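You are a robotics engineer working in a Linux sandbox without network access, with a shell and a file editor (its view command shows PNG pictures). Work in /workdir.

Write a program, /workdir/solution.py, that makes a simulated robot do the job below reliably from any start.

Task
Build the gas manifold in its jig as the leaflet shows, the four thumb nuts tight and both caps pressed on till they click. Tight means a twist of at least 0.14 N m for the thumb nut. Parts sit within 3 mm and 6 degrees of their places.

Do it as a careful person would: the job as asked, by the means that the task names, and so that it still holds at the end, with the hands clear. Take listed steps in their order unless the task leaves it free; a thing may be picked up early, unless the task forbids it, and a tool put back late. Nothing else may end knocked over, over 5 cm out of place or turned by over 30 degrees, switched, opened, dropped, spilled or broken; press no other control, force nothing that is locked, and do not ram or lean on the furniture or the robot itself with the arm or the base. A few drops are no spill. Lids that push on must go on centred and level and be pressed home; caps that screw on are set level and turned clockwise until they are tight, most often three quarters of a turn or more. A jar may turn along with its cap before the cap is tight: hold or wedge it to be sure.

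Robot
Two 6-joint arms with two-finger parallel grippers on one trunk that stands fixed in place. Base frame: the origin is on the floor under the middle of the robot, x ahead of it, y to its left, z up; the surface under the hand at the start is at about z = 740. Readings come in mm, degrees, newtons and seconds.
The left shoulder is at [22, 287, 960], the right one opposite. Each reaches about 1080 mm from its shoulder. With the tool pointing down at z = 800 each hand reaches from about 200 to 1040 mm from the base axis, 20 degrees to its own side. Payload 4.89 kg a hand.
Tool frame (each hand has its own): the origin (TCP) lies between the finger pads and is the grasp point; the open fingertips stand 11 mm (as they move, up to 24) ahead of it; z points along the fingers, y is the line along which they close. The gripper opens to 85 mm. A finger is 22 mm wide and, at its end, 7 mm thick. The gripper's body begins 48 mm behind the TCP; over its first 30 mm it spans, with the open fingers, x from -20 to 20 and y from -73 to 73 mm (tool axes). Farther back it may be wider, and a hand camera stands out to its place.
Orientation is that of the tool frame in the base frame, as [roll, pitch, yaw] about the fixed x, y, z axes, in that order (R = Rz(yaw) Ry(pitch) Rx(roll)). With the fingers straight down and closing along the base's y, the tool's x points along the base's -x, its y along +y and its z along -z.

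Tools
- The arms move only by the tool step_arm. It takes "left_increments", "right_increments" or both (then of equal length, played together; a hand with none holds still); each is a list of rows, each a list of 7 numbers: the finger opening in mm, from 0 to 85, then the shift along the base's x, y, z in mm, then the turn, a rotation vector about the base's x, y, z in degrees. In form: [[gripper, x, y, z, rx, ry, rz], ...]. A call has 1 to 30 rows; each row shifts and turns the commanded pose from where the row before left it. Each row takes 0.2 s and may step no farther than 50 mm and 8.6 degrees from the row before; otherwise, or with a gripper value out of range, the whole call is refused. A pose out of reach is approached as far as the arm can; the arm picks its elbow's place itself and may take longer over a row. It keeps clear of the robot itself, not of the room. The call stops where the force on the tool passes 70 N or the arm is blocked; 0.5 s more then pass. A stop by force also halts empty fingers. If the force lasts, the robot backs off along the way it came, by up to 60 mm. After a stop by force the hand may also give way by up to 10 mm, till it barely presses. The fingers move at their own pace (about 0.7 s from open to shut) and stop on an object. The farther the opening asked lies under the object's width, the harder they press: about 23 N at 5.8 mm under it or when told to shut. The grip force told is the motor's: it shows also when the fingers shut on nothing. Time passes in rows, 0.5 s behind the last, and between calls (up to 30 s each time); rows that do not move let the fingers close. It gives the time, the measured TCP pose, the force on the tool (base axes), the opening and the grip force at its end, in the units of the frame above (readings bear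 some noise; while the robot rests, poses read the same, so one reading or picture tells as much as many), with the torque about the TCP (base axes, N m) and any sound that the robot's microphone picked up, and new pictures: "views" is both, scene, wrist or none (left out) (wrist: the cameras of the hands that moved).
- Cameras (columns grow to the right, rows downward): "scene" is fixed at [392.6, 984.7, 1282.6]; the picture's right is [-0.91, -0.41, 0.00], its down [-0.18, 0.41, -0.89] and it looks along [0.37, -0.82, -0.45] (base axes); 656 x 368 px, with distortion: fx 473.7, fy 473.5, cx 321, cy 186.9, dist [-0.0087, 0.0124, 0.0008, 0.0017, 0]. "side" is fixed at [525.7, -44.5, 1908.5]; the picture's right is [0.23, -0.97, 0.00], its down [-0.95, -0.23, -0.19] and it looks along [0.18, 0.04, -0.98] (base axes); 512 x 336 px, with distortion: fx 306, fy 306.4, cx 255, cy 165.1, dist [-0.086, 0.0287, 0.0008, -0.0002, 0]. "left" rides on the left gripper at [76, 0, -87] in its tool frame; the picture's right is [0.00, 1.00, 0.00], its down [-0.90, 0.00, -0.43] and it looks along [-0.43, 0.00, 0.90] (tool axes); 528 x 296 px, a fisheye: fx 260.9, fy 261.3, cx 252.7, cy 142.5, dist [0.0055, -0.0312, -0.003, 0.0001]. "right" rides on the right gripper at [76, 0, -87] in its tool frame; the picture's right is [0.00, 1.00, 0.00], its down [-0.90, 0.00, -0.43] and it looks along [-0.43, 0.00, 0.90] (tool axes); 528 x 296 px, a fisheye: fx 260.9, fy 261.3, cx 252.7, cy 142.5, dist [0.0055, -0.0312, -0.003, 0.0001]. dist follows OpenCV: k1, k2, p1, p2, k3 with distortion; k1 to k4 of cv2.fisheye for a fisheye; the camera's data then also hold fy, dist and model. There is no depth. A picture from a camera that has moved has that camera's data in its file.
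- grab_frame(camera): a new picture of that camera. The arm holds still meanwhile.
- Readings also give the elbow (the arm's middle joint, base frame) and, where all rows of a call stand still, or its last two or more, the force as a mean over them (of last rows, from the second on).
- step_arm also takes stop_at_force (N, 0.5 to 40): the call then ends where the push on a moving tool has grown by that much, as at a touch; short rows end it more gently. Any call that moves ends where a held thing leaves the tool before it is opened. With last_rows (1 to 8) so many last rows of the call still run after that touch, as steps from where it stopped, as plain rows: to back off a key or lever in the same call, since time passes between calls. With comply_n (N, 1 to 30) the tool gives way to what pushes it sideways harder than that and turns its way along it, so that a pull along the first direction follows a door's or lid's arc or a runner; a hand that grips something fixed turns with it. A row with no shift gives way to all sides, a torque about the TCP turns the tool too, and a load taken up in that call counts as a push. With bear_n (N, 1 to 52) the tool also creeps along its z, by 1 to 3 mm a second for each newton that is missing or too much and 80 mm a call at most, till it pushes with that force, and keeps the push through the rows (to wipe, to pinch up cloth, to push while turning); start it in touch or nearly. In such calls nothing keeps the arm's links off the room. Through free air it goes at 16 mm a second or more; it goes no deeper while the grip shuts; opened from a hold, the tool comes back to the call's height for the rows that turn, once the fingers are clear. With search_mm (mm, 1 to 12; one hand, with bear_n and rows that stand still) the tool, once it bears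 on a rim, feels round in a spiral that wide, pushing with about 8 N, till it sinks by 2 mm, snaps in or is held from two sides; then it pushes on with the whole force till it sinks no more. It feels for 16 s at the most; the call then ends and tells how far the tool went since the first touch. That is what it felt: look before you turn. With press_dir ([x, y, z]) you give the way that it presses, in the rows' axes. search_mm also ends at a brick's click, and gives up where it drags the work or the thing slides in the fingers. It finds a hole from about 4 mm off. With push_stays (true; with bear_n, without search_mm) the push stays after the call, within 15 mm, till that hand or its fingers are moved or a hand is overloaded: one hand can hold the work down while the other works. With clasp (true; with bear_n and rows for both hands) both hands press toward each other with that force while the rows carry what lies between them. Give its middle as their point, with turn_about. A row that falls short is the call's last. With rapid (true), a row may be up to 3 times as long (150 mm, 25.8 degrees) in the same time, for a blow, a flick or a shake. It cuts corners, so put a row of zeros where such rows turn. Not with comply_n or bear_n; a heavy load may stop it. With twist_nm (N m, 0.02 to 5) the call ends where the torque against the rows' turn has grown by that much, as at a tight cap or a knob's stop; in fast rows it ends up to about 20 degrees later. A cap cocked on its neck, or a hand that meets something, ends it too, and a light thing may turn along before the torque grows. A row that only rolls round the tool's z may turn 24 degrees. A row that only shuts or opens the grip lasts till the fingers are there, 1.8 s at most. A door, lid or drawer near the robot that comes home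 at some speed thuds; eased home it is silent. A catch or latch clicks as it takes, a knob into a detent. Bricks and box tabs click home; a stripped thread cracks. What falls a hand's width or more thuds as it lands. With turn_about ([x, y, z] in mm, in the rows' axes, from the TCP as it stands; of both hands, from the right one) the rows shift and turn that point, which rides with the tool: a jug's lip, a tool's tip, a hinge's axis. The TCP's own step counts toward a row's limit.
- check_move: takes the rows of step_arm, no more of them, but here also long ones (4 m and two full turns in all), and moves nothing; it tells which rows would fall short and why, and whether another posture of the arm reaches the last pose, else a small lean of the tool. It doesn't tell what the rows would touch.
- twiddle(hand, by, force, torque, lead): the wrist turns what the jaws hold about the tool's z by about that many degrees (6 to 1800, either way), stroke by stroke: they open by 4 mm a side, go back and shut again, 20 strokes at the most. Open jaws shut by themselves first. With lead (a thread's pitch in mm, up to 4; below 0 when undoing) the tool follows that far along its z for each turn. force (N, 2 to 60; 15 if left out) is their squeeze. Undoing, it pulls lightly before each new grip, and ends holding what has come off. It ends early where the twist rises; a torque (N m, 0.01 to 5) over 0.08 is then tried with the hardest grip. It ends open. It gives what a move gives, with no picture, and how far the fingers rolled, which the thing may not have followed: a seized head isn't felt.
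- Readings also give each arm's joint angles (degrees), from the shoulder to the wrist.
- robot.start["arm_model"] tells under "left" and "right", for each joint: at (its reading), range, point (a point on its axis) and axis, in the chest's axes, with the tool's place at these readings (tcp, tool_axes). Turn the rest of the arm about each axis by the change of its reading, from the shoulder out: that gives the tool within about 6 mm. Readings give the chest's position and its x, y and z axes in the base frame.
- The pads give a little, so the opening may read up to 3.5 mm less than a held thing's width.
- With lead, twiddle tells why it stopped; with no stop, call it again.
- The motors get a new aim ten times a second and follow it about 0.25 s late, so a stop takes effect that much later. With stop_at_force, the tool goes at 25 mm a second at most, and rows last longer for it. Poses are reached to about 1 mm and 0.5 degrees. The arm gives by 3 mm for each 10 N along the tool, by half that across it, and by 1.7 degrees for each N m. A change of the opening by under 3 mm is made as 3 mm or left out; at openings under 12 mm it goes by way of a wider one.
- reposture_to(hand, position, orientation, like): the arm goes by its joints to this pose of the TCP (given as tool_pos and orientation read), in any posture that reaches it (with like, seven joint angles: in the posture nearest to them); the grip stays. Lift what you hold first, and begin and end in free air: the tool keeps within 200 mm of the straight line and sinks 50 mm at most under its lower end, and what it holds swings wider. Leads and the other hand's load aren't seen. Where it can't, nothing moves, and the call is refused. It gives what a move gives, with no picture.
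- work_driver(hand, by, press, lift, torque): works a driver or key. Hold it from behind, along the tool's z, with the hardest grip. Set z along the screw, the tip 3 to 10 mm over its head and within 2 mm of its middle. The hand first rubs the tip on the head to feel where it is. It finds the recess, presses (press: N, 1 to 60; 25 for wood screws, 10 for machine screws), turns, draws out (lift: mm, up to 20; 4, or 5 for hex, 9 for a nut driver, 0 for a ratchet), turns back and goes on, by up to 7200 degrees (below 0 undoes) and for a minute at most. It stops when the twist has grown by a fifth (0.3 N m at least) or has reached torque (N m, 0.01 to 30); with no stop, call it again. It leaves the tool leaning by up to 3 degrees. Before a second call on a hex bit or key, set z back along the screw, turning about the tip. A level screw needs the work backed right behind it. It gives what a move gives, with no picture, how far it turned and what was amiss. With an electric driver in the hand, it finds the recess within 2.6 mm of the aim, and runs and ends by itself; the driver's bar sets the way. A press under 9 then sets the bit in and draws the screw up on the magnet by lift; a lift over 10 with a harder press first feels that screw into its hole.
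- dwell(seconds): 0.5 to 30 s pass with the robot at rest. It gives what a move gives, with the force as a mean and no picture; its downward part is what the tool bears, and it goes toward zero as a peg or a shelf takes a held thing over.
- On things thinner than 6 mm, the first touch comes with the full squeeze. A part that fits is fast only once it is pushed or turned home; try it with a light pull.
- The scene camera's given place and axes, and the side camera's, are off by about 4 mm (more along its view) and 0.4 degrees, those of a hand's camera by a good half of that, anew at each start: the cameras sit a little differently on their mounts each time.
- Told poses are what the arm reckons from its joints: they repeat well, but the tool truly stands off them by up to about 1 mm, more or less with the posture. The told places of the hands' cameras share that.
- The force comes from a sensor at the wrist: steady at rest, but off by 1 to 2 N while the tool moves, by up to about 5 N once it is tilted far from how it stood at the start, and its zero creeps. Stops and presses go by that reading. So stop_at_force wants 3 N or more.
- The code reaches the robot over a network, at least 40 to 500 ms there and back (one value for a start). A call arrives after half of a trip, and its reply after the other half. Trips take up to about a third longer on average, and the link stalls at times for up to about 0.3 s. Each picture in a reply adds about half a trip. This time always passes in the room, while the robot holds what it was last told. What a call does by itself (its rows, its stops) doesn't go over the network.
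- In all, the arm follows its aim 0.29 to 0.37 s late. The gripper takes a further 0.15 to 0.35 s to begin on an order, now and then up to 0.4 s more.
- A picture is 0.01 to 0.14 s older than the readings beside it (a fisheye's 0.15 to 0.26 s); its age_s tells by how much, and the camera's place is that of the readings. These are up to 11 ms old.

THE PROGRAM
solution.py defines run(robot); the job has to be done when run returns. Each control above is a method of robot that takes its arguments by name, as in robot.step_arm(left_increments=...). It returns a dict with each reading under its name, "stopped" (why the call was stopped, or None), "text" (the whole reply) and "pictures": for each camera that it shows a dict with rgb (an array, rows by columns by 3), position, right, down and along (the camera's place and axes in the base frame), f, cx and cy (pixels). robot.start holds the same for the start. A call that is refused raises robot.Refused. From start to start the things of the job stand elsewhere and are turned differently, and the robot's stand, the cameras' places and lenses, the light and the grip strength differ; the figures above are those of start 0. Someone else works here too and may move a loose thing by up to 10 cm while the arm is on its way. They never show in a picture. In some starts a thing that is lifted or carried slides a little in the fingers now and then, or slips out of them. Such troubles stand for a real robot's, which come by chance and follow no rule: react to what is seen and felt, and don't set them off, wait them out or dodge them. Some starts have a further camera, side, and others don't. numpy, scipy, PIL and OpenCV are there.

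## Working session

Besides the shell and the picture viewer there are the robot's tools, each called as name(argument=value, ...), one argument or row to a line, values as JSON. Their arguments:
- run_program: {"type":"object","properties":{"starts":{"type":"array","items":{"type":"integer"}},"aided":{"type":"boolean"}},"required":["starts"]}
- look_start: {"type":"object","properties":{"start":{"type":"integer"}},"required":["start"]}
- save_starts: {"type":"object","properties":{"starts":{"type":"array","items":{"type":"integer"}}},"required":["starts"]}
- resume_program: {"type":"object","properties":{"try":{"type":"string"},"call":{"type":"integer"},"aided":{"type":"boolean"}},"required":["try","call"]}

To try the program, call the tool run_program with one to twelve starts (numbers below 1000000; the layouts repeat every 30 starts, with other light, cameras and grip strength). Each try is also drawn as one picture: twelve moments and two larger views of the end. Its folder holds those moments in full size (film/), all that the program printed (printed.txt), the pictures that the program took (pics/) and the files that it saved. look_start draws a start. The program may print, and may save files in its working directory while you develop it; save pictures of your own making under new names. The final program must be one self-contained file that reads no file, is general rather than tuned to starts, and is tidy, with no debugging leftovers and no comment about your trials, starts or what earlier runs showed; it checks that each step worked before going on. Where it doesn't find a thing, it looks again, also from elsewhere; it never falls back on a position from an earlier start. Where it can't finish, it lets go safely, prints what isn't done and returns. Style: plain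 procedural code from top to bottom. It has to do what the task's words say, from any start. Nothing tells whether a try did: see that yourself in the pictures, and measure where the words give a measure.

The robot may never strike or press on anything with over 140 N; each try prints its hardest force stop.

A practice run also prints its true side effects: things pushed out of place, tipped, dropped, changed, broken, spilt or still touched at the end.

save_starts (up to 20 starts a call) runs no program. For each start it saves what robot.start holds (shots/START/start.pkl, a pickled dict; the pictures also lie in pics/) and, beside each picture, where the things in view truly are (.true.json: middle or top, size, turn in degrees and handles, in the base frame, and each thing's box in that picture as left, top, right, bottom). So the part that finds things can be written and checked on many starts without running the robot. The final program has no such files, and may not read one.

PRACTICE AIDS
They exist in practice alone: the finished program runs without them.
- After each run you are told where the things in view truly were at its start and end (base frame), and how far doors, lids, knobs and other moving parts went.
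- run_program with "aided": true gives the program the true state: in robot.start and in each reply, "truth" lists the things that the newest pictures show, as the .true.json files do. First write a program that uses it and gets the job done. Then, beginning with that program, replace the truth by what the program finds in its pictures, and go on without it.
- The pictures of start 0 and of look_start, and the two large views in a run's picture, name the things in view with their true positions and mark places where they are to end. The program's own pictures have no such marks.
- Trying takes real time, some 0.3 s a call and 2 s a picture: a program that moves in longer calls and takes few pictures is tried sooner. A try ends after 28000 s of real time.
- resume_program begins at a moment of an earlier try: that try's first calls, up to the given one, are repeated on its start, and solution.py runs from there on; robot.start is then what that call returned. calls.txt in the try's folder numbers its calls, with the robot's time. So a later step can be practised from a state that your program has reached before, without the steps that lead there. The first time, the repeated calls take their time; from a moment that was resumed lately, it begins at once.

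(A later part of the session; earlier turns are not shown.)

```bash
cd /workdir; cat runs/014_start9/log.txt | cut -c1-210
```

```text
[88 c47 p22] jig [804.5 162.6 740. ] [(array([-0. ,  1.8, -2.5]), array([ 0. ,  0. , -0.8])), (array([ 0.2, -0.7,  1.8]), array([-1. ,  2.7, -0.3]))]
[88 c47 p22] things 19 True
[88 c47 p22] plan direct 1.1 valve [792. 443. 760.] tilt 0 s0.80 true-est [ 0.6 -2.   0.4] tilt 0 | l [793. 451. 774.] tilt 0 cam -0.0 yaw 84 -> l [805. 275. 787.] tilt 0 cam -0.0 yaw -0
[104 c51 p24]   found valve [792. 442. 759.] tilt 0 s0.87 true-est [ 0.9 -1.2  0.5] tilt 0 shown 1.00
[104 c51 p24] plan direct 0.2 valve [792. 442. 759.] tilt 0 s0.87 true-est [ 0.9 -1.2  0.5] tilt 0 | l [793. 450. 774.] tilt 0 cam -0.0 yaw 84 -> l [805. 275. 787.] tilt 0 cam -0.0 yaw -0
[116 c59 p24]   descend left 0.3 lateral [-0.4 -0.2]
[118 c60 p24]   grasp opening 23.9
[124 c64 p25]   hover jig [-0.2 -0.   0.1] valve [797. 276. 787.] tilt 0 s0.87 true-est [-0.9 -0.6  0.8] tilt 0 | fit [ 0.4  0.  -0.5] [-0.   0.6 -0. ] [7.8 8.6]
[133 c71 p25]   descend left 2.5 lateral [ 0.6 -0.1]
[138 c75 p26]   seated True [ 0.6 -0.3 -0. ] valve [797. 275. 772.] tilt 0 s0.87 true-est [ 0.9 -0.1  0. ] tilt 0
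[138 c75 p26] ## valve at 112 mm: done
[138 c75 p26] plan direct 1.2 valve [681. 316. 760.] tilt 0 s0.82 true-est [ 1.1 -0.2  0.4] tilt 0 | l [682. 309. 774.] tilt 0 cam -0.0 yaw -84 -> l [805. 200. 787.] tilt 0 cam -0.0 yaw -0
[145 c80 p28]   found valve [681. 315. 760.] tilt 0 s0.86 true-est [0.9 0.6 0.4] tilt 0 shown 1.00
[145 c80 p28] plan direct 0.2 valve [681. 315. 760.] tilt 0 s0.86 true-est [0.9 0.6 0.4] tilt 0 | l [682. 308. 774.] tilt 0 cam -0.0 yaw -85 -> l [805. 200. 787.] tilt 0 cam -0.0 yaw -0
[157 c88 p28]   descend left -0.4 lateral [-0.  -0.2]
[159 c89 p28]   grasp opening 23.9
[165 c93 p29]   hover jig [-0.5  0.   0.3] valve [797. 200. 787.] tilt 0 s0.86 true-est [-0.6 -0.4  0.1] tilt 0 | fit [0.1 0.1 0.1] [-0.   0.3  0. ] [8.  8.6]
[174 c100 p29]   descend left 4.3 lateral [-0.1  0.2]
[178 c101 p29]     step_arm stopped in row 3 (left hand): it sank and bears again, or is held from two  {'the left tool went since the first touch': [0.4, 0.6, -3.6]}
[183 c105 p30]   seated True [-0.2 -0.1 -0. ] valve [797. 200. 772.] tilt 0 s0.86 true-est [ 0.  -0.1  0. ] tilt 0
[183 c105 p30] ## valve at 38 mm: done
[183 c105 p30] plan direct 1.3 valve [720. 529. 760.] tilt 0 s0.82 true-est [ 0.2 -1.1  0.1] tilt 0 | l [722. 522. 775.] tilt 0 cam 0.0 yaw -77 -> l [804. 125. 787.] tilt 0 cam -0.0 yaw -0
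[189 c110 p32]   found valve [720. 528. 760.] tilt 0 s0.87 true-est [-0.2  0.2  0.5] tilt 0 shown 1.00
[189 c110 p32] plan direct 0.3 valve [720. 528. 760.] tilt 0 s0.87 true-est [-0.2  0.2  0.5] tilt 0 | l [722. 520. 774.] tilt 0 cam -0.0 yaw -77 -> l [804. 125. 787.] tilt 0 cam -0.0 yaw -0
[202 c118 p32]   descend left 0.0 lateral [-0.6 -0.5]
[204 c119 p32]   grasp opening 23.9
[210 c123 p33]   hover jig [-0.5  0.5  0.5] valve [797. 125. 787.] tilt 0 s0.87 true-est [-0.2 -0.4  0.8] tilt 0 | fit [-0.2  0.2 -0.2] [-0.   0.4  0. ] [8.  8.6]
[220 c130 p33]   descend left 1.5 lateral [1.2 0.1]
[224 c134 p34]   seated True [ 0.1 -0.3 -0. ] valve [797. 125. 772.] tilt 0 s0.87 true-est [ 0.1 -0.1  0. ] tilt 0
[224 c134 p34] ## valve at -38 mm: done
[224 c134 p34] plan direct 1.3 valve [960. 551. 760.] tilt 0 s0.80 true-est [-0.  -1.3  0.1] tilt 0 | l [963. 548. 774.] tilt 10 cam 0.2 yaw -42 -> l [801.  50. 787.] tilt 10 cam 0.2 yaw -0
[231 c139 p36]   found valve [961. 550. 760.] tilt 0 s0.86 true-est [-0.8  0.   0.4] tilt 0 shown 1.00
[231 c139 p36] plan direct 0.4 valve [961. 550. 760.] tilt 0 s0.86 true-est [-0.8  0.   0.4] tilt 0 | l [964. 547. 774.] tilt 10 cam 0.2 yaw -43 -> l [801.  50. 787.] tilt 10 cam 0.2 yaw -0
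[242 c146 p36]   descend left 0.2 lateral [ 0.1 -0.5]
[244 c147 p36]   grasp opening 23.9
[252 c151 p37]   hover jig [0.2 0.4 0.5] valve [797.  51. 787.] tilt 0 s0.86 true-est [-0.   0.3  0.1] tilt 1 | fit [-0.3  0.2 -0.3] [ 0.  -1.5  0.1] [8.  8.4]
[261 c158 p37]   descend left -0.8 lateral [ 0.8 -0.1]
[265 c162 p38]   seated True [ 0.6  0.3 -0. ] valve [797.  50. 772.] tilt 0 s0.86 true-est [ 1.2 -0.1  0. ] tilt 0
[265 c162 p38] ## valve at -112 mm: done
[265 c162 p38] plan direct 2.5 seal [ 813. -114.  764.] tilt 0 s0.86 true-est [ 1.2 -0.6  0. ] tilt 0 | l [ 810. -113.  787.] tilt 8 cam 0.1 yaw -30 -> l [802. 275. 803.] tilt 8 cam 0.1 yaw -0
[272 c167 p40]   found seal [ 814. -115.  764.] tilt 0 s0.88 true-est [0.2 0.1 0.1] tilt 0 shown 1.00
[272 c167 p40] plan direct 1.8 seal [ 814. -115.  764.] tilt 0 s0.88 true-est [0.2 0.1 0.1] tilt 0 | l [ 812. -113.  787.] tilt 8 cam 0.1 yaw -45 -> l [802. 275. 803.] tilt 8 cam 0.1 yaw -0
[281 c171 p40]   descend left -0.7 lateral [-0.   0.2]
[282 c172 p40]   grasp opening 14.4
[289 c176 p41]   hover jig [ 0.3 -0.1  0.2] seal [805. 275. 800.] tilt 0 s0.88 true-est [-0.1 -0.3  1.9] tilt 6 | fit [-1.3  0.  -0.2] [-0.   4.2  0. ] [9.  6.8]
[298 c182 p41]   descend left 0.7 lateral [-0.2 -0. ]
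[303 c186 p42]   seated True [0. 0. 0.] seal [805. 275. 780.] tilt 0 s0.88 true-est [-0.2  0.1  0. ] tilt 0
[303 c186 p42] ## seal at 112 mm: done
[303 c186 p42] plan direct 2.9 seal [ 813. -155.  764.] tilt 0 s0.85 true-est [ 1.4 -0.3  0.1] tilt 0 | l [ 807. -152.  786.] tilt 16 cam 0.3 yaw -30 -> l [798. 200. 802.] tilt 16 cam 0.3 yaw -0
[309 c190 p44]   found seal [ 814. -155.  764.] tilt 0 s0.89 true-est [-0.3  0.   0.1] tilt 0 shown 1.00
[309 c190 p44] plan direct 2.7 seal [ 814. -155.  764.] tilt 0 s0.89 true-est [-0.3  0.   0.1] tilt 0 | l [ 815. -155.  788.] tilt 16 cam 0.3 yaw -30 -> l [805. 200. 804.] tilt 16 cam 0.3 yaw -0
[322 c198 p44]   descend left 0.0 lateral [0.3 0. ]
[324 c199 p44]   grasp opening 13.2
[330 c203 p45]   hover jig [-0.4  0.3  0.3] seal [805. 200. 798.] tilt 0 s0.89 true-est [ 0.3 -0.1  0.4] tilt 3 | fit [-0.5  0.   0.1] [-0.   3.6  0. ] [8.9 6.4]
[337 c207 p45]   descend left -0.6 lateral [0.  0.5]
[342 c211 p46]   seated True [0. 0. 0.] seal [804. 200. 780.] tilt 0 s0.89 true-est [ 0.7 -0.1  0. ] tilt 0
[342 c211 p46] ## seal at 38 mm: done
[342 c211 p46] plan direct 2.6 seal [ 813. -234.  764.] tilt 0 s0.82 true-est [ 1.4 -0.7  0.1] tilt 0 | r [ 809. -234.  786.] tilt 8 cam 0.1 yaw -0 -> r [802. 124. 803.] tilt 8 cam 0.1 yaw 15
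[351 c216 p48]   found seal [ 813. -235.  764.] tilt 0 s0.88 true-est [ 0.5 -0.5  0.1] tilt 0 shown 1.00
[351 c216 p48] plan direct 2.3 seal [ 813. -235.  764.] tilt 0 s0.88 true-est [ 0.5 -0.5  0.1] tilt 0 | r [ 811. -233.  787.] tilt 8 cam 0.1 yaw -30 -> r [802. 124. 803.] tilt 8 cam 0.1 yaw 15
[356 c220 p50]   found seal [ 813. -235.  764.] tilt 0 s0.88 true-est [ 0.5 -0.4  0.1] tilt 0 shown 1.00
[356 c220 p50] plan direct 1.7 seal [ 813. -235.  764.] tilt 0 s0.88 true-est [ 0.5 -0.4  0.1] tilt 0 | r [ 811. -233.  787.] tilt 8 cam 0.1 yaw -30 -> r [802. 124. 803.] tilt 8 cam 0.1 yaw 15
[368 c228 p50]   descend left -0.1 lateral [0.  0.8]
[369 c229 p50]   grasp opening 13.6
[376 c233 p51]   hover jig [ 0.6  0.8 -0.7] seal [805. 125. 800.] tilt 0 s0.88 true-est [ 0.2 -2.2  1.9] tilt 8 | fit [-0.3 -0.   0.2] [0.  2.6 0. ] [8.7 7. ]
[381 c236 p51]   descend left 6.7 lateral [ 0. -0.]
[399 c237 p51]     step_arm  {'the right tool went since the first touch': [-0.4, -0.5, 0.2]}
[404 c241 p52]   seated True [0. 0. 0.] seal [805. 125. 780.] tilt 0 s0.88 true-est [ 0.4 -0.9  0. ] tilt 0
[404 c241 p52] ## seal at -38 mm: done
[404 c241 p52] plan direct 2.0 seal [ 812. -194.  764.] tilt 0 s0.82 true-est [ 1.6 -0.6  0.1] tilt 0 | r [ 812. -194.  787.] tilt 0 cam -0.0 yaw -0 -> r [805.  50. 803.] tilt 0 cam -0.0 yaw 15
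[411 c246 p54]   found seal [ 813. -195.  764.] tilt 0 s0.88 true-est [ 0.7 -0.3  0. ] tilt 0 shown 1.00
[411 c246 p54] plan direct 1.1 seal [ 813. -195.  764.] tilt 0 s0.88 true-est [ 0.7 -0.3  0. ] tilt 0 | r [ 813. -195.  787.] tilt 0 cam -0.0 yaw -0 -> r [805.  50. 803.] tilt 0 cam -0.0 yaw 15
[421 c252 p54]   descend left -0.8 lateral [-0.1 -0.1]
[423 c253 p54]   grasp opening 14.0
[429 c257 p55]   hover jig [-0.3  0.6  0.2] seal [806.  50. 802.] tilt 0 s0.88 true-est [ 0.3 -2.   0. ] tilt 0 | fit [-0.1 -0.   0.4] [ 0.  2. -0.] [8.7 7.1]
[438 c264 p55]   descend left 7.3 lateral [0.7 0.6]
[446 c265 p55]     step_arm stopped in row 3 (right hand): it sank and bears again, or is held from two {'the right tool went since the first touch': [-1.6, 2.9, 0.3]}
[450 c269 p56]   seated True [0. 0. 0.] seal [805.  50. 780.] tilt 0 s0.88 true-est [0.  0.5 0. ] tilt 0
[450 c269 p56] ## seal at -112 mm: done
[450 c269 p56] plan direct 1.5 pipe [913. 170. 773.] tilt 0 s0.71 true-est [-0.8 -0.5 -0.4] tilt 0 | l [913. 171. 771.] tilt 0 cam 0.0 yaw -89 -> l [804. 151. 804.] tilt 0 cam -0.0 yaw -90
[461 c274 p58]   found pipe [911. 169. 773.] tilt 0 s0.75 true-est [ 0.5  1.1 -0.3] tilt 0 shown 0.57
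[461 c274 p58] plan direct 0.5 pipe [911. 169. 773.] tilt 0 s0.75 true-est [ 0.5  1.1 -0.3] tilt 0 | l [911. 170. 771.] tilt 0 cam -0.0 yaw -90 -> l [804. 151. 804.] tilt 0 cam -0.0 yaw -90
[468 c278 p58]   descend left 0.8 lateral [-0.1 -0.3]
[470 c279 p58]   grasp opening 16.8
[475 c283 p59]   hover jig [ 0.1 -0.2  0.4] pipe [804. 149. 835.] tilt 0 s0.75 true-est [-0.4  1.6  0.5] tilt 0 | fit [-0.1 -0.2  0. ] [ 0.   1.6 -0.2] [7.  2.1]
[481 c286 p59]   descend left 4.8 lateral [-0.3 -1. ]
[483 c287 p59]     step_arm stopped in row 3 (left hand): it sank and bears again, or is held from two  {'the left tool went since the first touch': [0.1, 0.6, -5.1]}
[498 c297 p60]   descend left 1.8 lateral [ 0.2 -0.4]
[513 c309 p61]   descend left 1.5 lateral [-0.3  0.5]
[515 c310 p61] ## pipe at 0 mm: done
[515 c310 p61] plan direct 2.1 saddle [ 704. -112.  752.] tilt 0 s0.83 true-est [ 0.6 -0.9  0.3] tilt 0 | l [ 704. -112.  776.] tilt 0 cam -0.0 yaw -15 -> l [805. 275. 814.] tilt 0 cam -0.0 yaw -0
[521 c315 p63]   found saddle [ 705. -113.  752.] tilt 0 s0.88 true-est [ 0.1 -0.   0.3] tilt 0 shown 1.00
[521 c315 p63] plan direct 1.1 saddle [ 705. -113.  752.] tilt 0 s0.88 true-est [ 0.1 -0.   0.3] tilt 0 | l [ 705. -113.  776.] tilt 0 cam 0.0 yaw -15 -> l [805. 275. 814.] tilt 0 cam -0.0 yaw -0
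[529 c319 p63]   descend left -0.0 lateral [-0.2 -0. ]
[530 c320 p63]   grasp opening 18.1
[537 c324 p64]   hover jig [-0.3 -0.4  0.8] saddle [805. 275. 815.] tilt 0 s0.88 true-est [ 0.1  0.3 -0.3] tilt 0 | fit [-1.2  0.  -1. ] [-0.   1.5  0. ] [3.1 1. ]
[546 c331 p64]   descend left 7.9 lateral [-0.1  0.6]
[561 c342 p65]   descend left -1.1 lateral [ 0.5 -0.4]
[562 c343 p65] ## saddle at 112 mm: done
[562 c343 p65] plan direct 2.1 saddle [680.   8. 752.] tilt 0 s0.89 true-est [ 0.5 -1.5  0.3] tilt 0 | l [680.   8. 776.] tilt 0 cam -0.0 yaw 27 -> l [804. 200. 814.] tilt 0 cam -0.0 yaw -0
[568 c348 p67]   found saddle [681.   8. 752.] tilt 0 s0.87 true-est [ 0.  -0.9  0.4] tilt 0 shown 1.00
[568 c348 p67] plan direct 1.2 saddle [681.   8. 752.] tilt 0 s0.87 true-est [ 0.  -0.9  0.4] tilt 0 | l [681.   8. 776.] tilt 0 cam 0.0 yaw 27 -> l [804. 200. 814.] tilt 0 cam -0.0 yaw -0
[576 c352 p67]   descend left 0.6 lateral [ 0.6 -0.3]
[578 c353 p67]   grasp opening 18.1
[583 c357 p68]   hover jig [-0.4  0.2  0.6] saddle [804. 200. 816.] tilt 0 s0.87 true-est [0.  0.2 0.3] tilt 0 | fit [-0.4  0.  -0.3] [-0.   0.1 -0. ] [2.2 0.8]
[593 c364 p68]   descend left 7.4 lateral [-0.2 -0.7]
[607 c375 p69]   descend left -1.1 lateral [-0.1 -0.1]
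[608 c376 p69] ## saddle at 38 mm: done
[608 c376 p69] plan direct 3.2 saddle [ 962. -178.  751.] tilt 0 s0.82 true-est [ 1.9 -0.5  0.7] tilt 0 | r [ 956. -174.  778.] tilt 20 cam 0.3 yaw -31 -> r [797. 125. 816.] tilt 20 cam 0.3 yaw -0
[620 c382 p71]   found saddle [ 964. -178.  751.] tilt 0 s0.90 true-est [-0.4 -0.4  0.7] tilt 0 shown 1.00
[620 c382 p71] plan direct 2.2 saddle [ 964. -178.  751.] tilt 0 s0.90 true-est [-0.4 -0.4  0.7] tilt 0 | r [ 958. -174.  778.] tilt 20 cam 0.3 yaw -31 -> r [797. 125. 816.] tilt 20 cam 0.3 yaw -0
[633 c390 p71]   descend left 0.5 lateral [-0.5  0. ]
[634 c391 p71]   grasp opening 18.1
[640 c395 p72]   hover jig [ 0.1  0.5 -0.8] saddle [805. 125. 815.] tilt 0 s0.90 true-est [-1.3 -1.8  0.8] tilt 0 | fit [ 0.9 -0.   0.6] [-0.  -0.2 -0. ] [8.5 3. ]
[651 c402 p72]   descend left 7.2 lateral [ 0.5 -0.2]
[674 c416 p73]   descend left -1.3 lateral [-0.4  0.5]
[675 c417 p73] ## saddle at -38 mm: done
[675 c417 p73] plan direct 3.4 saddle [ 976. -101.  751.] tilt 0 s0.82 true-est [ 1.5 -0.5  0.7] tilt 0 | r [ 969. -102.  777.] tilt 20 cam 0.3 yaw 1 -> r [797.  50. 816.] tilt 20 cam 0.3 yaw -0
[687 c423 p75]   found saddle [ 979. -101.  751.] tilt 0 s0.89 true-est [-0.9 -1.4  0.6] tilt 0 shown 1.00
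[687 c423 p75] plan direct 2.5 saddle [ 979. -101.  751.] tilt 0 s0.89 true-est [-0.9 -1.4  0.6] tilt 0 | r [ 971. -101.  778.] tilt 20 cam 0.3 yaw 3 -> r [797.  50. 816.] tilt 20 cam 0.3 yaw -0
[697 c429 p75]   descend left -0.5 lateral [ 0.4 -0.2]
[698 c430 p75]   grasp opening 18.1
[704 c434 p76]   hover jig [-0.4  0.9 -0.3] saddle [805.  50. 817.] tilt 0 s0.89 true-est [-0.5 -2.   0.3] tilt 0 | fit [ 0.6 -0.   0.4] [-0.  -0.1 -0. ] [8.6 3.5]
[714 c441 p76]   descend left 7.9 lateral [0.3 0.8]
[728 c452 p77]   descend left -0.7 lateral [-0.1  0.5]
[729 c453 p77] ## saddle at -112 mm: done
[729 c453 p77] plan direct 3.5 nut [1003.   45.  749.] tilt 78 s0.82 true-est [ 0.  -0.1 -0. ] tilt 77 | l [984.  60. 768.] tilt 36 cam 0.6 yaw -39 -> l [831. 286. 829.] tilt 42 cam -0.7 yaw 60
[742 c459 p79]   found nut [1003.   45.  749.] tilt 78 s0.91 true-est [-0.  -0.2 -0. ] tilt 77 shown 1.00
[742 c459 p79] plan direct 2.6 nut [1003.   45.  749.] tilt 78 s0.91 true-est [-0.  -0.2 -0. ] tilt 77 | l [984.  60. 768.] tilt 36 cam 0.6 yaw -38 -> l [831. 286. 829.] tilt 42 cam -0.7 yaw 60
[751 c463 p79]   descend left -0.4 lateral [ 0.9 -0.8]
[752 c464 p79]   grasp opening 21.6
[760 c468 p80]   hover jig [-0.  -0.3  0.7] nut [825. 275. 826.] tilt 0 s0.91 true-est [-0.  -0.8  0.8] tilt 0 | fit [0.4 0.  0.4] [ 0.  -0.5  0. ] [7.3 1.5]
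[770 c475 p80]   descend left -1.5 lateral [0.7 0.5]
[788 c476 p80]     step_arm  {'the left tool went since the first touch': [-1.9, 0.5, -1.3]}
[806 c489 p81]   descend left -0.7 lateral [-0.8 -0.1]
[808 c490 p81]   nut height -0.6688296834018824
[808 c490 p81] ## nut at 112 mm: done
[808 c490 p81] plan direct 3.6 nut [ 850. -157.  757.] tilt 78 s0.79 true-est [ 1.1 -0.8  0.1] tilt 78 | r [ 854. -183.  774.] tilt 43 cam -0.7 yaw -80 -> r [814. 194. 831.] tilt 35 cam 0.6 yaw 30
[820 c496 p83]   found nut [ 850. -157.  757.] tilt 78 s0.88 true-est [ 0.6 -0.9 -0. ] tilt 78 shown 1.00
[820 c496 p83] plan direct 2.7 nut [ 850. -157.  757.] tilt 78 s0.88 true-est [ 0.6 -0.9 -0. ] tilt 78 | r [ 855. -182.  774.] tilt 43 cam -0.7 yaw -79 -> r [814. 194. 831.] tilt 35 cam 0.6 yaw 30
[831 c503 p83]   descend left 0.5 lateral [ 0.1 -0.1]
[833 c504 p83]   grasp opening 22.0
[841 c508 p84]   hover jig [ 0.6  0.9 -1.4] nut [824. 200. 827.] tilt 0 s0.88 true-est [-0.2 -2.3 -0.7] tilt 1 | fit [ 0.4 -0.   1.3] [ 0.   3.3 -0. ] [8.9 7.9]
[851 c515 p84]   descend left 2.4 lateral [-0.4  0.4]
[868 c516 p84]     step_arm  {'the right tool went since the first touch': [2.8, 0.2, -1.6]}
[892 c530 p85]   descend left -0.1 lateral [0.3 0.1]
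[894 c531 p85]   nut height -0.10856428200212975
[894 c531 p85] ## nut at 38 mm: done
[894 c531 p85] plan direct 3.7 nut [ 665. -236.  749.] tilt 78 s0.83 | r [ 658. -261.  766.] tilt 43 cam -0.7 yaw -106 -> r [814. 119. 831.] tilt 35 cam 0.6 yaw 30
[906 c537 p87]   found nut [ 665. -236.  749.] tilt 78 s0.89 shown 1.00
[906 c537 p87] plan direct 2.7 nut [ 665. -236.  749.] tilt 78 s0.89 | r [ 658. -261.  766.] tilt 43 cam -0.7 yaw -106 -> r [814. 119. 831.] tilt 35 cam 0.6 yaw 30
[918 c544 p87]   descend left 0.5 lateral [ 0.1 -0. ]
[919 c545 p87]   grasp opening 21.6
[927 c549 p88]   hover jig [ 0.1  1.  -0.2] nut [824. 125. 826.] tilt 0 s0.89 | fit [ 0.9 -0.   0.3] [ 0.   1.2 -0. ] [8.3 4.3]
[933 c552 p88]   descend left 1.9 lateral [0.4 0.8]
[950 c553 p88]     step_arm  {'the right tool went since the first touch': [0.9, -1.2, -1.8]}
[974 c567 p89]   descend left -1.3 lateral [0.1 0.4]
[976 c568 p89]   nut height -1.2934466382579761
[976 c568 p89] ## nut at -38 mm: done
[976 c568 p89] plan direct 5.5 nut [980. -18. 749.] tilt 78 s0.85 true-est [ 2.3  1.1 -0. ] tilt 78 | l [974.   9. 765.] tilt 50 cam -0.8 yaw 102 -> l [815.  53. 832.] tilt 28 cam 0.5 yaw -15
[985 c573 p91]   found nut [981. -18. 749.] tilt 78 s0.90 true-est [ 0.8  1.2 -0.1] tilt 78 shown 1.00
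[985 c573 p91] plan direct 6.2 nut [981. -18. 749.] tilt 78 s0.90 true-est [ 0.8  1.2 -0.1] tilt 78 | l [975.  12. 764.] tilt 58 cam -0.8 yaw 101 -> l [817.  52. 836.] tilt 20 cam 0.3 yaw -15
[998 c581 p91]   descend left 9.7 lateral [1.4 0. ]
[999 c582 p91] ## the fingers didn't get hold of the nut
[1000 c583 p91] plan direct 7.9 nut [981. -18. 749.] tilt 78 s0.90 true-est [ 0.8  1.2 -0.1] tilt 78 | l [975.  12. 764.] tilt 58 cam -0.8 yaw 101 -> l [817.  52. 836.] tilt 20 cam 0.3 yaw -15
[1007 c589 p93]   found nut [981. -18. 749.] tilt 78 s0.90 true-est [ 1.   0.8 -0.1] tilt 78 shown 1.00
[1007 c589 p93] plan direct 8.4 nut [981. -18. 749.] tilt 78 s0.90 true-est [ 1.   0.8 -0.1] tilt 78 | l [973.   4. 771.] tilt 31 cam 0.4 yaw -87 -> l [829.  67. 829.] tilt 50 cam -0.8 yaw 75
[1019 c595 p95]   found nut [982. -18. 749.] tilt 78 s0.90 true-est [0.4 1.3 0.1] tilt 78 shown 1.00
[1019 c595 p95] plan direct 7.4 nut [982. -18. 749.] tilt 78 s0.90 true-est [0.4 1.3 0.1] tilt 78 | l [973.   3. 771.] tilt 31 cam 0.4 yaw -87 -> l [829.  67. 829.] tilt 50 cam -0.8 yaw 75
[1027 c599 p95]   descend left -0.0 lateral [-0.1  0. ]
[1028 c600 p95]   grasp opening 22.0
[1038 c604 p96]   hover jig [-0.  -0.2  0.1] nut [825.  50. 826.] tilt 0 s0.90 true-est [-0.6 -0.3  1.6] tilt 1 | fit [-0. -0.  0.] [ 0. -0. -0.] [8.6 3.3]
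[1043 c607 p96]   descend left -1.4 lateral [0.1 0.1]
[1060 c608 p96]     step_arm  {'the left tool went since the first touch': [-0.6, 1.9, -2.0]}
[1077 c619 p97]   descend left -1.5 lateral [-0.  0.]
[1078 c620 p97]   nut height -1.5058726500365363
[1078 c620 p97] ## nut at -112 mm: done
[1078 c620 p97] plan direct 1.4 test point cap [992. 358. 748.] tilt 0 s0.72 | l [986. 358. 769.] tilt 16 cam 0.3 yaw -0 -> l [799. 308. 834.] tilt 16 cam 0.3 yaw -0
[1085 c625 p99]   found test point cap [993. 359. 748.] tilt 0 s0.86 shown 1.00
[1085 c625 p99] plan direct 0.4 test point cap [993. 359. 748.] tilt 0 s0.86 | l [988. 359. 769.] tilt 16 cam 0.3 yaw -0 -> l [799. 308. 834.] tilt 16 cam 0.3 yaw -0
[1095 c631 p99]   descend left -0.1 lateral [0.2 0.2]
[1096 c632 p99]   grasp opening 14.8
[1102 c636 p100]   hover jig [-0.4 -0.2  0.6] test point cap [805. 308. 831.] tilt 0 s0.86 | fit [-0.8  0.   0.5] [-0.  -1.2  0. ] [8.7 6.9]
[1107 c639 p100]   descend left 0.8 lateral [0.5 0.2]
[1116 c640 p100]     step_arm stopped in row 3 (left hand): it sank and bears again, or is held from two  {'the left tool went since the first touch': [0.8, 0.8, -4.8], 'heard': 'snap'}
[1130 c651 p101]   descend left -0.4 lateral [ 0.3 -0.4]
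[1131 c652 p101] ## test point cap at 146 mm: done
[1131 c652 p101] plan direct 1.0 inlet cap [674. 425. 749.] tilt 0 s0.91 | l [674. 425. 770.] tilt 0 cam 0.0 yaw 15 -> l [804. -34. 858.] tilt 0 cam -0.0 yaw -30
[1138 c657 p103]   found inlet cap [674. 425. 749.] tilt 0 s0.93 shown 1.00
[1138 c657 p103] plan direct 0.0 inlet cap [674. 425. 749.] tilt 0 s0.93 | l [674. 425. 770.] tilt 0 cam 0.0 yaw 15 -> l [804. -34. 858.] tilt 0 cam -0.0 yaw -30
[1150 c665 p103]   descend left 1.1 lateral [ 0.5 -0.5]
[1151 c666 p103]   grasp opening 26.7
[1158 c670 p104]   hover jig [-0.2 -0.1  0.9] inlet cap [805. -34. 858.] tilt 0 s0.93 | fit [-1.3  0.   2. ] [-0.  -2.1 -0. ] [9.3 8.7]
[1168 c677 p104]   descend left -0.1 lateral [-0.4 -0.1]
[1186 c678 p104]     step_arm  {'the left tool went since the first touch': [0.4, 1.7, -0.5]}
[1197 c687 p105]   descend left -1.3 lateral [ 0.4 -0.5]
[1199 c688 p105]     step_arm  {'heard': 'snap'}
[1199 c688 p105] ## inlet cap at -197 mm: done
[1205 c690 p105] ## not done: []
```

View /workdir/runs/014_start9/film.png

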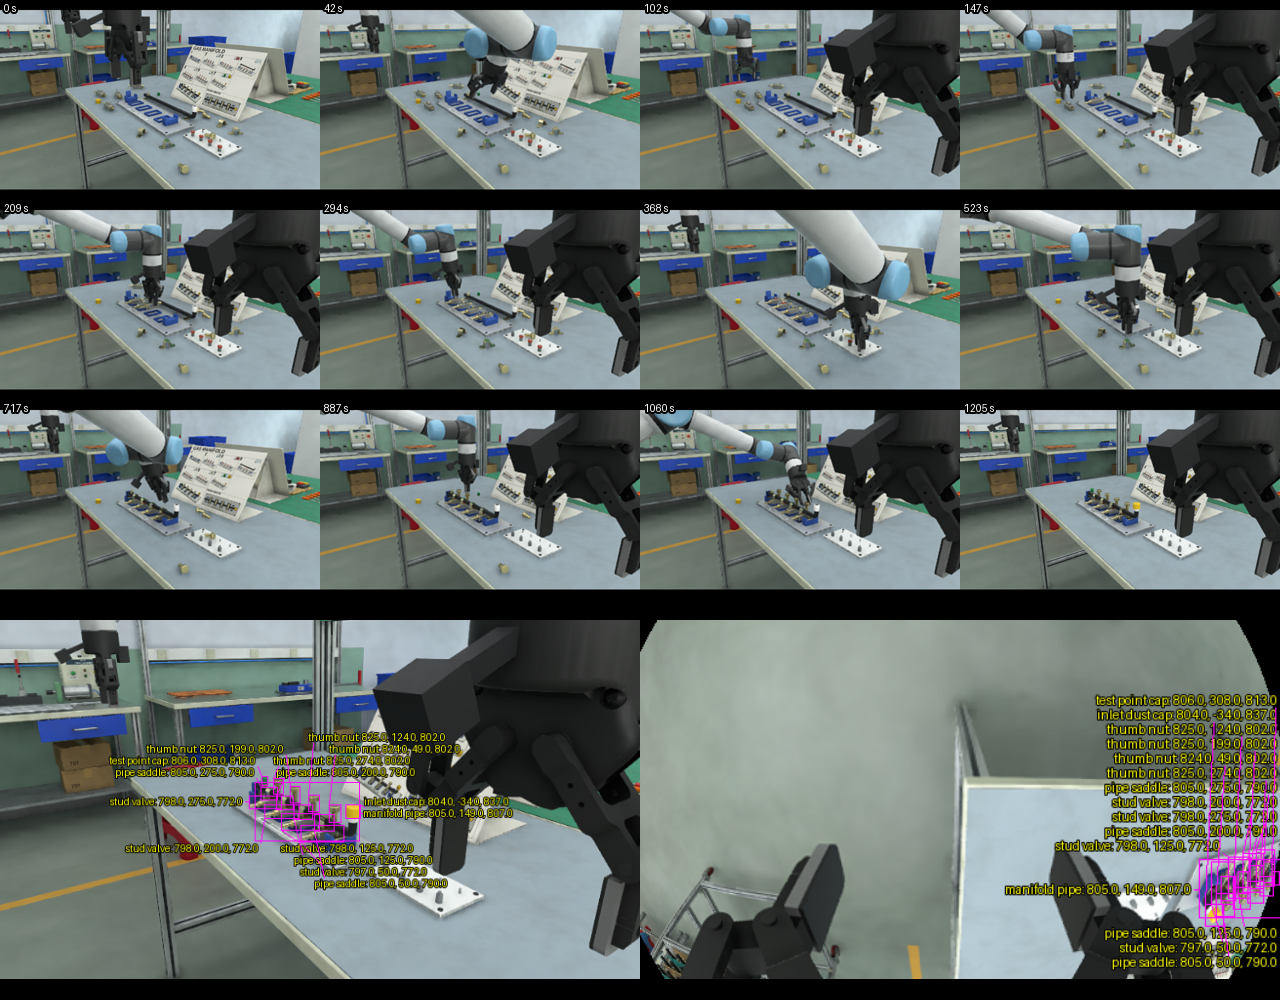

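```bash
cd /workdir; grep -v "plan direct" runs/014_start6/log.txt | cut -c1-200 | sed -n '1,3p;20,150p'
```

```text
[88 c47 p22] jig [804.7  62.1 740. ] [(array([ 0.7,  1.1, -1.4]), array([ 0. ,  0. , -0.9])), (array([1.2, 0.4, 0. ]), array([-0.8,  1.4, -0.4]))]
[88 c47 p22]   found pipe [1004.  354.  774.] tilt 0 s0.66 true-est [-25.5   0.   -0.7] tilt 0 shown 0.93
[88 c47 p22]   found saddle [ 726. -279.  751.] tilt 0 s0.57 true-est [-0.9 -0.1  0.5] tilt 0 shown 1.00
[186 c98 p30] ## valve at 38 mm: done
[192 c102 p32]   found valve [671. 148. 760.] tilt 0 s0.86 true-est [1.  0.3 0.2] tilt 0 shown 1.00
[205 c110 p32]   descend left -1.3 lateral [ 0.4 -0.7]
[207 c111 p32]   grasp opening 24.0
[214 c115 p33]   hover jig [-0.9  0.3  0.5] valve [797.  24. 787.] tilt 0 s0.86 true-est [-0.3  0.6  0.5] tilt 1 | fit [ 0.8 -0.1 -1.7] [-0.   3.3 -0.1] [7.9 8.5]
[219 c118 p33]   descend left 3.0 lateral [ 1.3 -0.1]
[223 c122 p34]   seated True [ 0.6  0.6 -0. ] valve [797.  25. 772.] tilt 0 s0.86 true-est [0.9 0.4 0. ] tilt 0
[223 c122 p34] ## valve at -38 mm: done
[229 c127 p36]   found valve [948. 175. 760.] tilt 0 s0.84 true-est [0.3 0.6 0.1] tilt 0 shown 1.00
[237 c131 p36]   descend left 0.6 lateral [ 0.1 -0.3]
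[239 c132 p36]   grasp opening 24.0
[248 c136 p37]   hover jig [0.9 0.3 0.8] valve [797. -50. 787.] tilt 0 s0.84 true-est [-0.1 -0.5  0. ] tilt 0 | fit [-0.4  0.  -0.4] [-0.   0.3  0. ] [7.7 8.1]
[257 c143 p37]   descend left -1.0 lateral [ 0.5 -0.2]
[262 c147 p38]   seated True [ 0.2  0.6 -0. ] valve [797. -50. 772.] tilt 0 s0.84 true-est [0.9 0.4 0. ] tilt 0
[262 c147 p38] ## valve at -112 mm: done
[275 c153 p40]   found seal [ 814. -335.  764.] tilt 0 s0.87 true-est [-0.3  0.3  0.1] tilt 0 shown 1.00
[283 c157 p40]   descend left -0.2 lateral [0.3 0.1]
[284 c158 p40]   grasp opening 14.4
[292 c162 p41]   hover jig [ 0.   0.3 -0.5] seal [806. 175. 799.] tilt 0 s0.87 true-est [-1.7 -1.2  1.9] tilt 7 | fit [-0.3 -0.   0.3] [-0.   5.4  0. ] [8.8 7. ]
[300 c167 p41]   descend left 1.1 lateral [-0.7  0.1]
[305 c171 p42]   seated True [0. 0. 0.] seal [805. 175. 780.] tilt 0 s0.87 true-est [-1.3 -1.2  0. ] tilt 0
[305 c171 p42] ## seal at 112 mm: done
[311 c175 p44]   found seal [ 814. -295.  764.] tilt 0 s0.87 true-est [-0.4 -0.5  0.1] tilt 0 shown 1.00
[324 c183 p44]   descend left 0.1 lateral [ 0.8 -0.4]
[325 c184 p44]   grasp opening 14.0
[332 c188 p45]   hover jig [ 0.7  1.3 -0.8] seal [805. 100. 802.] tilt 1 s0.87 true-est [-0.5 -2.   0.8] tilt 4 | fit [-0.3 -0.   0.5] [-0.  5.  0.] [8.8 6.9]
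[342 c195 p45]   descend left 3.3 lateral [0.2 0.4]
[348 c199 p46]   seated True [0. 0. 0.] seal [805. 100. 780.] tilt 0 s0.87 true-est [ 0.7 -0.2  0. ] tilt 0
[348 c199 p46] ## seal at 38 mm: done
[353 c203 p48]   found seal [ 814. -255.  764.] tilt 0 s0.86 true-est [-0.2 -0.1  0. ] tilt 0 shown 1.00
[366 c211 p48]   descend left 0.5 lateral [0.3 0.7]
[368 c212 p48]   grasp opening 14.0
[374 c216 p49]   hover jig [ 0.1  1.3 -0.3] seal [806.  25. 800.] tilt 0 s0.86 true-est [-0.5 -1.8  0.6] tilt 1 | fit [-0.1  0.   0.3] [ 0.   1.4 -0. ] [8.9 7.1]
[380 c219 p49]   descend left -0.2 lateral [0.  0.6]
[385 c223 p50]   seated True [0. 0. 0.] seal [805.  25. 780.] tilt 0 s0.86 true-est [-0.2 -0.2  0. ] tilt 0
[385 c223 p50] ## seal at -38 mm: done
[390 c227 p52]   found seal [ 814. -215.  764.] tilt 0 s0.86 true-est [-0.1 -0.   0. ] tilt 0 shown 1.00
[397 c231 p52]   descend left 0.4 lateral [-0.3  0.3]
[399 c232 p52]   grasp opening 14.0
[405 c236 p53]   hover jig [-0.3  1.1 -0.2] seal [804. -50. 801.] tilt 0 s0.86 true-est [-0.2 -2.   0.1] tilt 3 | fit [0.1 0.  0.8] [-0.   3.6  0. ] [8.9 7.2]
[415 c243 p53]   descend left 0.2 lateral [ 0.5 -0.9]
[420 c247 p54]   seated True [0. 0. 0.] seal [805. -50. 780.] tilt 0 s0.86 true-est [ 0.2 -1.2  0. ] tilt 0
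[420 c247 p54] ## seal at -112 mm: done
[431 c252 p56]   found pipe [1007.  352.  773.] tilt 0 s0.75 true-est [-28.3   1.6  -0.1] tilt 0 shown 0.52
[442 c259 p56]   descend left 0.2 lateral [0.7 0.2]
[444 c260 p56]   grasp opening 16.8
[454 c264 p57]   hover jig [ 0.1 -0.2  0.4] pipe [804.  49. 834.] tilt 0 s0.75 true-est [-0.2 28.4  0.8] tilt 0 | fit [-0.2 -0.1 -0.4] [-0.   1.6 -0.1] [6.  1.6]
[464 c271 p57]   descend left 7.4 lateral [-0.3 -0.5]
[477 c272 p57]     step_arm stopped in row 3 (left hand): it sank and bears again, or is held from two  {'the left tool went since the first touch': [1.7, -2.5, -1.8]}
[480 c275 p58]   hover jig [0.2 0.2 0.4] pipe [804.  49. 835.] tilt 0 s0.75 true-est [-0.1 26.7  2.1] tilt 2 | fit [-0.2  0.  -0.6] [0.  3.8 0.1] [5.8 1.5]
[491 c282 p58]   descend left 5.8 lateral [-0.2 -0.3]
[508 c283 p58]     step_arm  {'the left tool went since the first touch': [4.8, -3.0, -2.2]}
[510 c284 p58] ## the pipe didn't go into its seat
[524 c293 p58]   descend left -1.5 lateral [ 0.8 -0.1]
[532 c300 p60]   found pipe [932. 206. 773.] tilt 0 s0.71 true-est [-13.2  24.9  -0.2] tilt 0 shown 0.50
[544 c307 p60]   descend left 0.3 lateral [-0.6 -0.1]
[545 c308 p60]   grasp opening 16.8
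[551 c312 p61]   hover jig [-0.1  0.1  0.4] pipe [804.  49. 833.] tilt 0 s0.71 true-est [-0.1 28.   0.6] tilt 0 | fit [-0.2 -0.1 -0.3] [-0.   1.5 -0.1] [6.  1.6]
[561 c319 p61]   descend left 8.9 lateral [ 0.4 -0. ]
[578 c320 p61]     step_arm  {'the left tool went since the first touch': [-1.6, 0.3, -2.8]}
[583 c324 p62]   hover jig [ 0.1 -0.   0.4] pipe [804.  49. 834.] tilt 0 s0.71 true-est [ 0.5 27.2  1.6] tilt 2 | fit [-0.2 -0.  -0.6] [0.  3.9 0. ] [5.8 1.6]
[589 c327 p62]   descend left 5.8 lateral [ 0.2 -0.6]
[606 c328 p62]     step_arm  {'the left tool went since the first touch': [7.3, -2.0, -2.3]}
[625 c341 p63]   descend left 9.3 lateral [0.5 0.2]
[626 c342 p63] ## the pipe doesn't sit right
[628 c343 p63] plan: none for pipe []
[628 c343 p63] search pipe [804.7  62.1 773.3]
[664 c368 p75]   found test point cap [655. 436. 748.] tilt 0 s0.79 shown 1.00
[664 c368 p75]   found inlet cap [687. 229. 749.] tilt 0 s0.66 shown 1.00
[664 c368 p75]   found saddle [ 674. -211.  751.] tilt 0 s0.74 true-est [-0.7 -0.   0.5] tilt 0 shown 1.00
[664 c368 p75]   found saddle [694. -36. 751.] tilt 0 s0.79 true-est [ 0.1 -0.1  0.6] tilt 0 shown 1.00
[664 c368 p75]   found nut [ 687. -118.  749.] tilt 78 s0.86 true-est [-1.7 -0.1  0.1] tilt 78 shown 1.00
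[664 c368 p75]   found nut [ 914. -416.  749.] tilt 78 s0.79 true-est [-1.3 -0.4  0.2] tilt 77 shown 1.00
[664 c368 p75]   found saddle [ 726. -279.  751.] tilt 0 s0.77 true-est [-0.7  0.   0.6] tilt 0 shown 1.00
[664 c368 p75]   found nut [929. -77. 749.] tilt 78 s0.82 shown 1.00
[664 c368 p75]   found nut [925.   9. 749.] tilt 78 s0.84 true-est [ 0.6 -1.   0. ] tilt 77 shown 1.00
[664 c368 p75]   found saddle [ 810. -434.  751.] tilt 0 s0.74 true-est [-1.  -0.2  0.6] tilt 0 shown 1.00
[664 c368 p75] things 18 False
[664 c368 p75] plan: none for pipe []
[664 c368 p75] search pipe None
[733 c394 p87]   found test point cap [654. 436. 748.] tilt 0 s0.77 shown 0.99
[733 c394 p87]   found inlet cap [687. 230. 749.] tilt 0 s0.83 shown 1.00
[733 c394 p87]   found saddle [ 726. -279.  751.] tilt 0 s0.69 true-est [-0.5 -0.3  0.5] tilt 0 shown 1.00
[733 c394 p87]   found saddle [ 810. -434.  751.] tilt 0 s0.74 true-est [-1.2 -0.3  0.5] tilt 0 shown 1.00
[733 c394 p87]   found saddle [ 674. -211.  752.] tilt 0 s0.70 true-est [-0.6  0.3  0.5] tilt 0 shown 1.00
[733 c394 p87]   found saddle [694. -36. 752.] tilt 0 s0.65 true-est [ 0.4 -0.1  0.5] tilt 0 shown 1.00
[733 c394 p87]   found nut [ 686. -118.  749.] tilt 78 s0.84 true-est [-1.4  0.1  0.1] tilt 78 shown 1.00
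[733 c394 p87]   found nut [ 914. -416.  749.] tilt 78 s0.81 true-est [-1.3  0.   0.1] tilt 77 shown 1.00
[733 c394 p87]   found nut [929. -77. 749.] tilt 78 s0.79 shown 1.00
[733 c394 p87]   found nut [925.   9. 749.] tilt 78 s0.80 true-est [ 1.  -1.2  0. ] tilt 77 shown 1.00
[733 c394 p87] things 18 False
[733 c394 p87] plan: none for pipe []
[733 c394 p87] search pipe None
[802 c420 p99]   found test point cap [654. 436. 748.] tilt 0 s0.78 shown 1.00
[802 c420 p99]   found inlet cap [687. 230. 749.] tilt 0 s0.80 shown 1.00
[802 c420 p99]   found saddle [ 810. -434.  751.] tilt 0 s0.69 true-est [-0.9 -0.4  0.7] tilt 0 shown 1.00
[802 c420 p99]   found nut [ 687. -118.  749.] tilt 78 s0.85 true-est [-1.8  0.2  0.2] tilt 78 shown 1.00
[802 c420 p99]   found saddle [ 674. -211.  751.] tilt 0 s0.62 true-est [-0.7  0.   0.6] tilt 0 shown 1.00
[802 c420 p99]   found saddle [ 725. -279.  751.] tilt 0 s0.66 true-est [-0.5  0.   0.6] tilt 0 shown 1.00
[802 c420 p99]   found saddle [694. -35. 752.] tilt 0 s0.78 true-est [ 0.1 -0.6  0.5] tilt 0 shown 1.00
[802 c420 p99]   found nut [ 914. -416.  749.] tilt 78 s0.82 true-est [-0.8 -0.1  0.2] tilt 77 shown 1.00
[802 c420 p99]   found nut [929. -77. 749.] tilt 78 s0.80 shown 1.00
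[802 c420 p99]   found nut [925.   8. 749.] tilt 78 s0.78 true-est [ 0.6 -0.1 -0. ] tilt 77 shown 1.00
[802 c420 p99] things 18 False
[802 c420 p99] plan: none for pipe []
[802 c420 p99] search pipe None
[872 c446 p111]   found test point cap [654. 436. 748.] tilt 0 s0.76 shown 0.99
[872 c446 p111]   found inlet cap [687. 230. 749.] tilt 0 s0.78 shown 1.00
[872 c446 p111]   found saddle [ 810. -434.  751.] tilt 0 s0.66 true-est [-0.8 -0.3  0.5] tilt 0 shown 1.00
[872 c446 p111]   found nut [ 687. -118.  749.] tilt 78 s0.84 true-est [-1.8  0.2  0. ] tilt 78 shown 1.00
[872 c446 p111]   found saddle [ 674. -211.  752.] tilt 0 s0.64 true-est [-0.7  0.2  0.5] tilt 0 shown 1.00
[872 c446 p111]   found saddle [ 725. -279.  752.] tilt 0 s0.70 true-est [-0.5  0.3  0.5] tilt 0 shown 1.00
[872 c446 p111]   found saddle [694. -36. 752.] tilt 0 s0.72 true-est [0.1 0.  0.5] tilt 0 shown 1.00
[872 c446 p111]   found nut [ 914. -416.  749.] tilt 78 s0.81 true-est [-1.1 -0.1  0.1] tilt 77 shown 1.00
[872 c446 p111]   found nut [929. -78. 749.] tilt 78 s0.82 shown 1.00
[872 c446 p111]   found nut [925.   9. 749.] tilt 78 s0.81 true-est [ 1.  -0.9  0. ] tilt 77 shown 1.00
[872 c446 p111] things 18 False
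[872 c446 p111] plan: none for pipe []
[872 c446 p111] search pipe None
[941 c472 p123]   found test point cap [654. 436. 748.] tilt 0 s0.79 shown 1.00
[941 c472 p123]   found inlet cap [687. 230. 749.] tilt 0 s0.90 shown 1.00
[941 c472 p123]   found saddle [ 810. -434.  751.] tilt 0 s0.74 true-est [-1.2 -0.3  0.6] tilt 0 shown 1.00
[941 c472 p123]   found saddle [ 674. -211.  751.] tilt 0 s0.62 true-est [-0.9  0.   0.6] tilt 0 shown 1.00
[941 c472 p123]   found nut [ 687. -117.  749.] tilt 78 s0.85 true-est [-1.6 -0.6  0. ] tilt 78 shown 1.00
[941 c472 p123]   found saddle [694. -35. 752.] tilt 0 s0.70 true-est [-0.  -0.6  0.5] tilt 0 shown 1.00
[941 c472 p123]   found saddle [ 726. -279.  751.] tilt 0 s0.70 true-est [-0.8 -0.3  0.6] tilt 0 shown 1.00
[941 c472 p123]   found nut [ 914. -416.  749.] tilt 78 s0.83 true-est [-1.3 -0.2  0.2] tilt 77 shown 1.00
[941 c472 p123]   found nut [930. -77. 749.] tilt 78 s0.80 shown 1.00
[941 c472 p123]   found nut [925.   9. 749.] tilt 78 s0.80 true-est [ 0.8 -1.   0.1] tilt 77 shown 1.00
[941 c472 p123] things 18 False
[941 c472 p123] plan: none for pipe []
```

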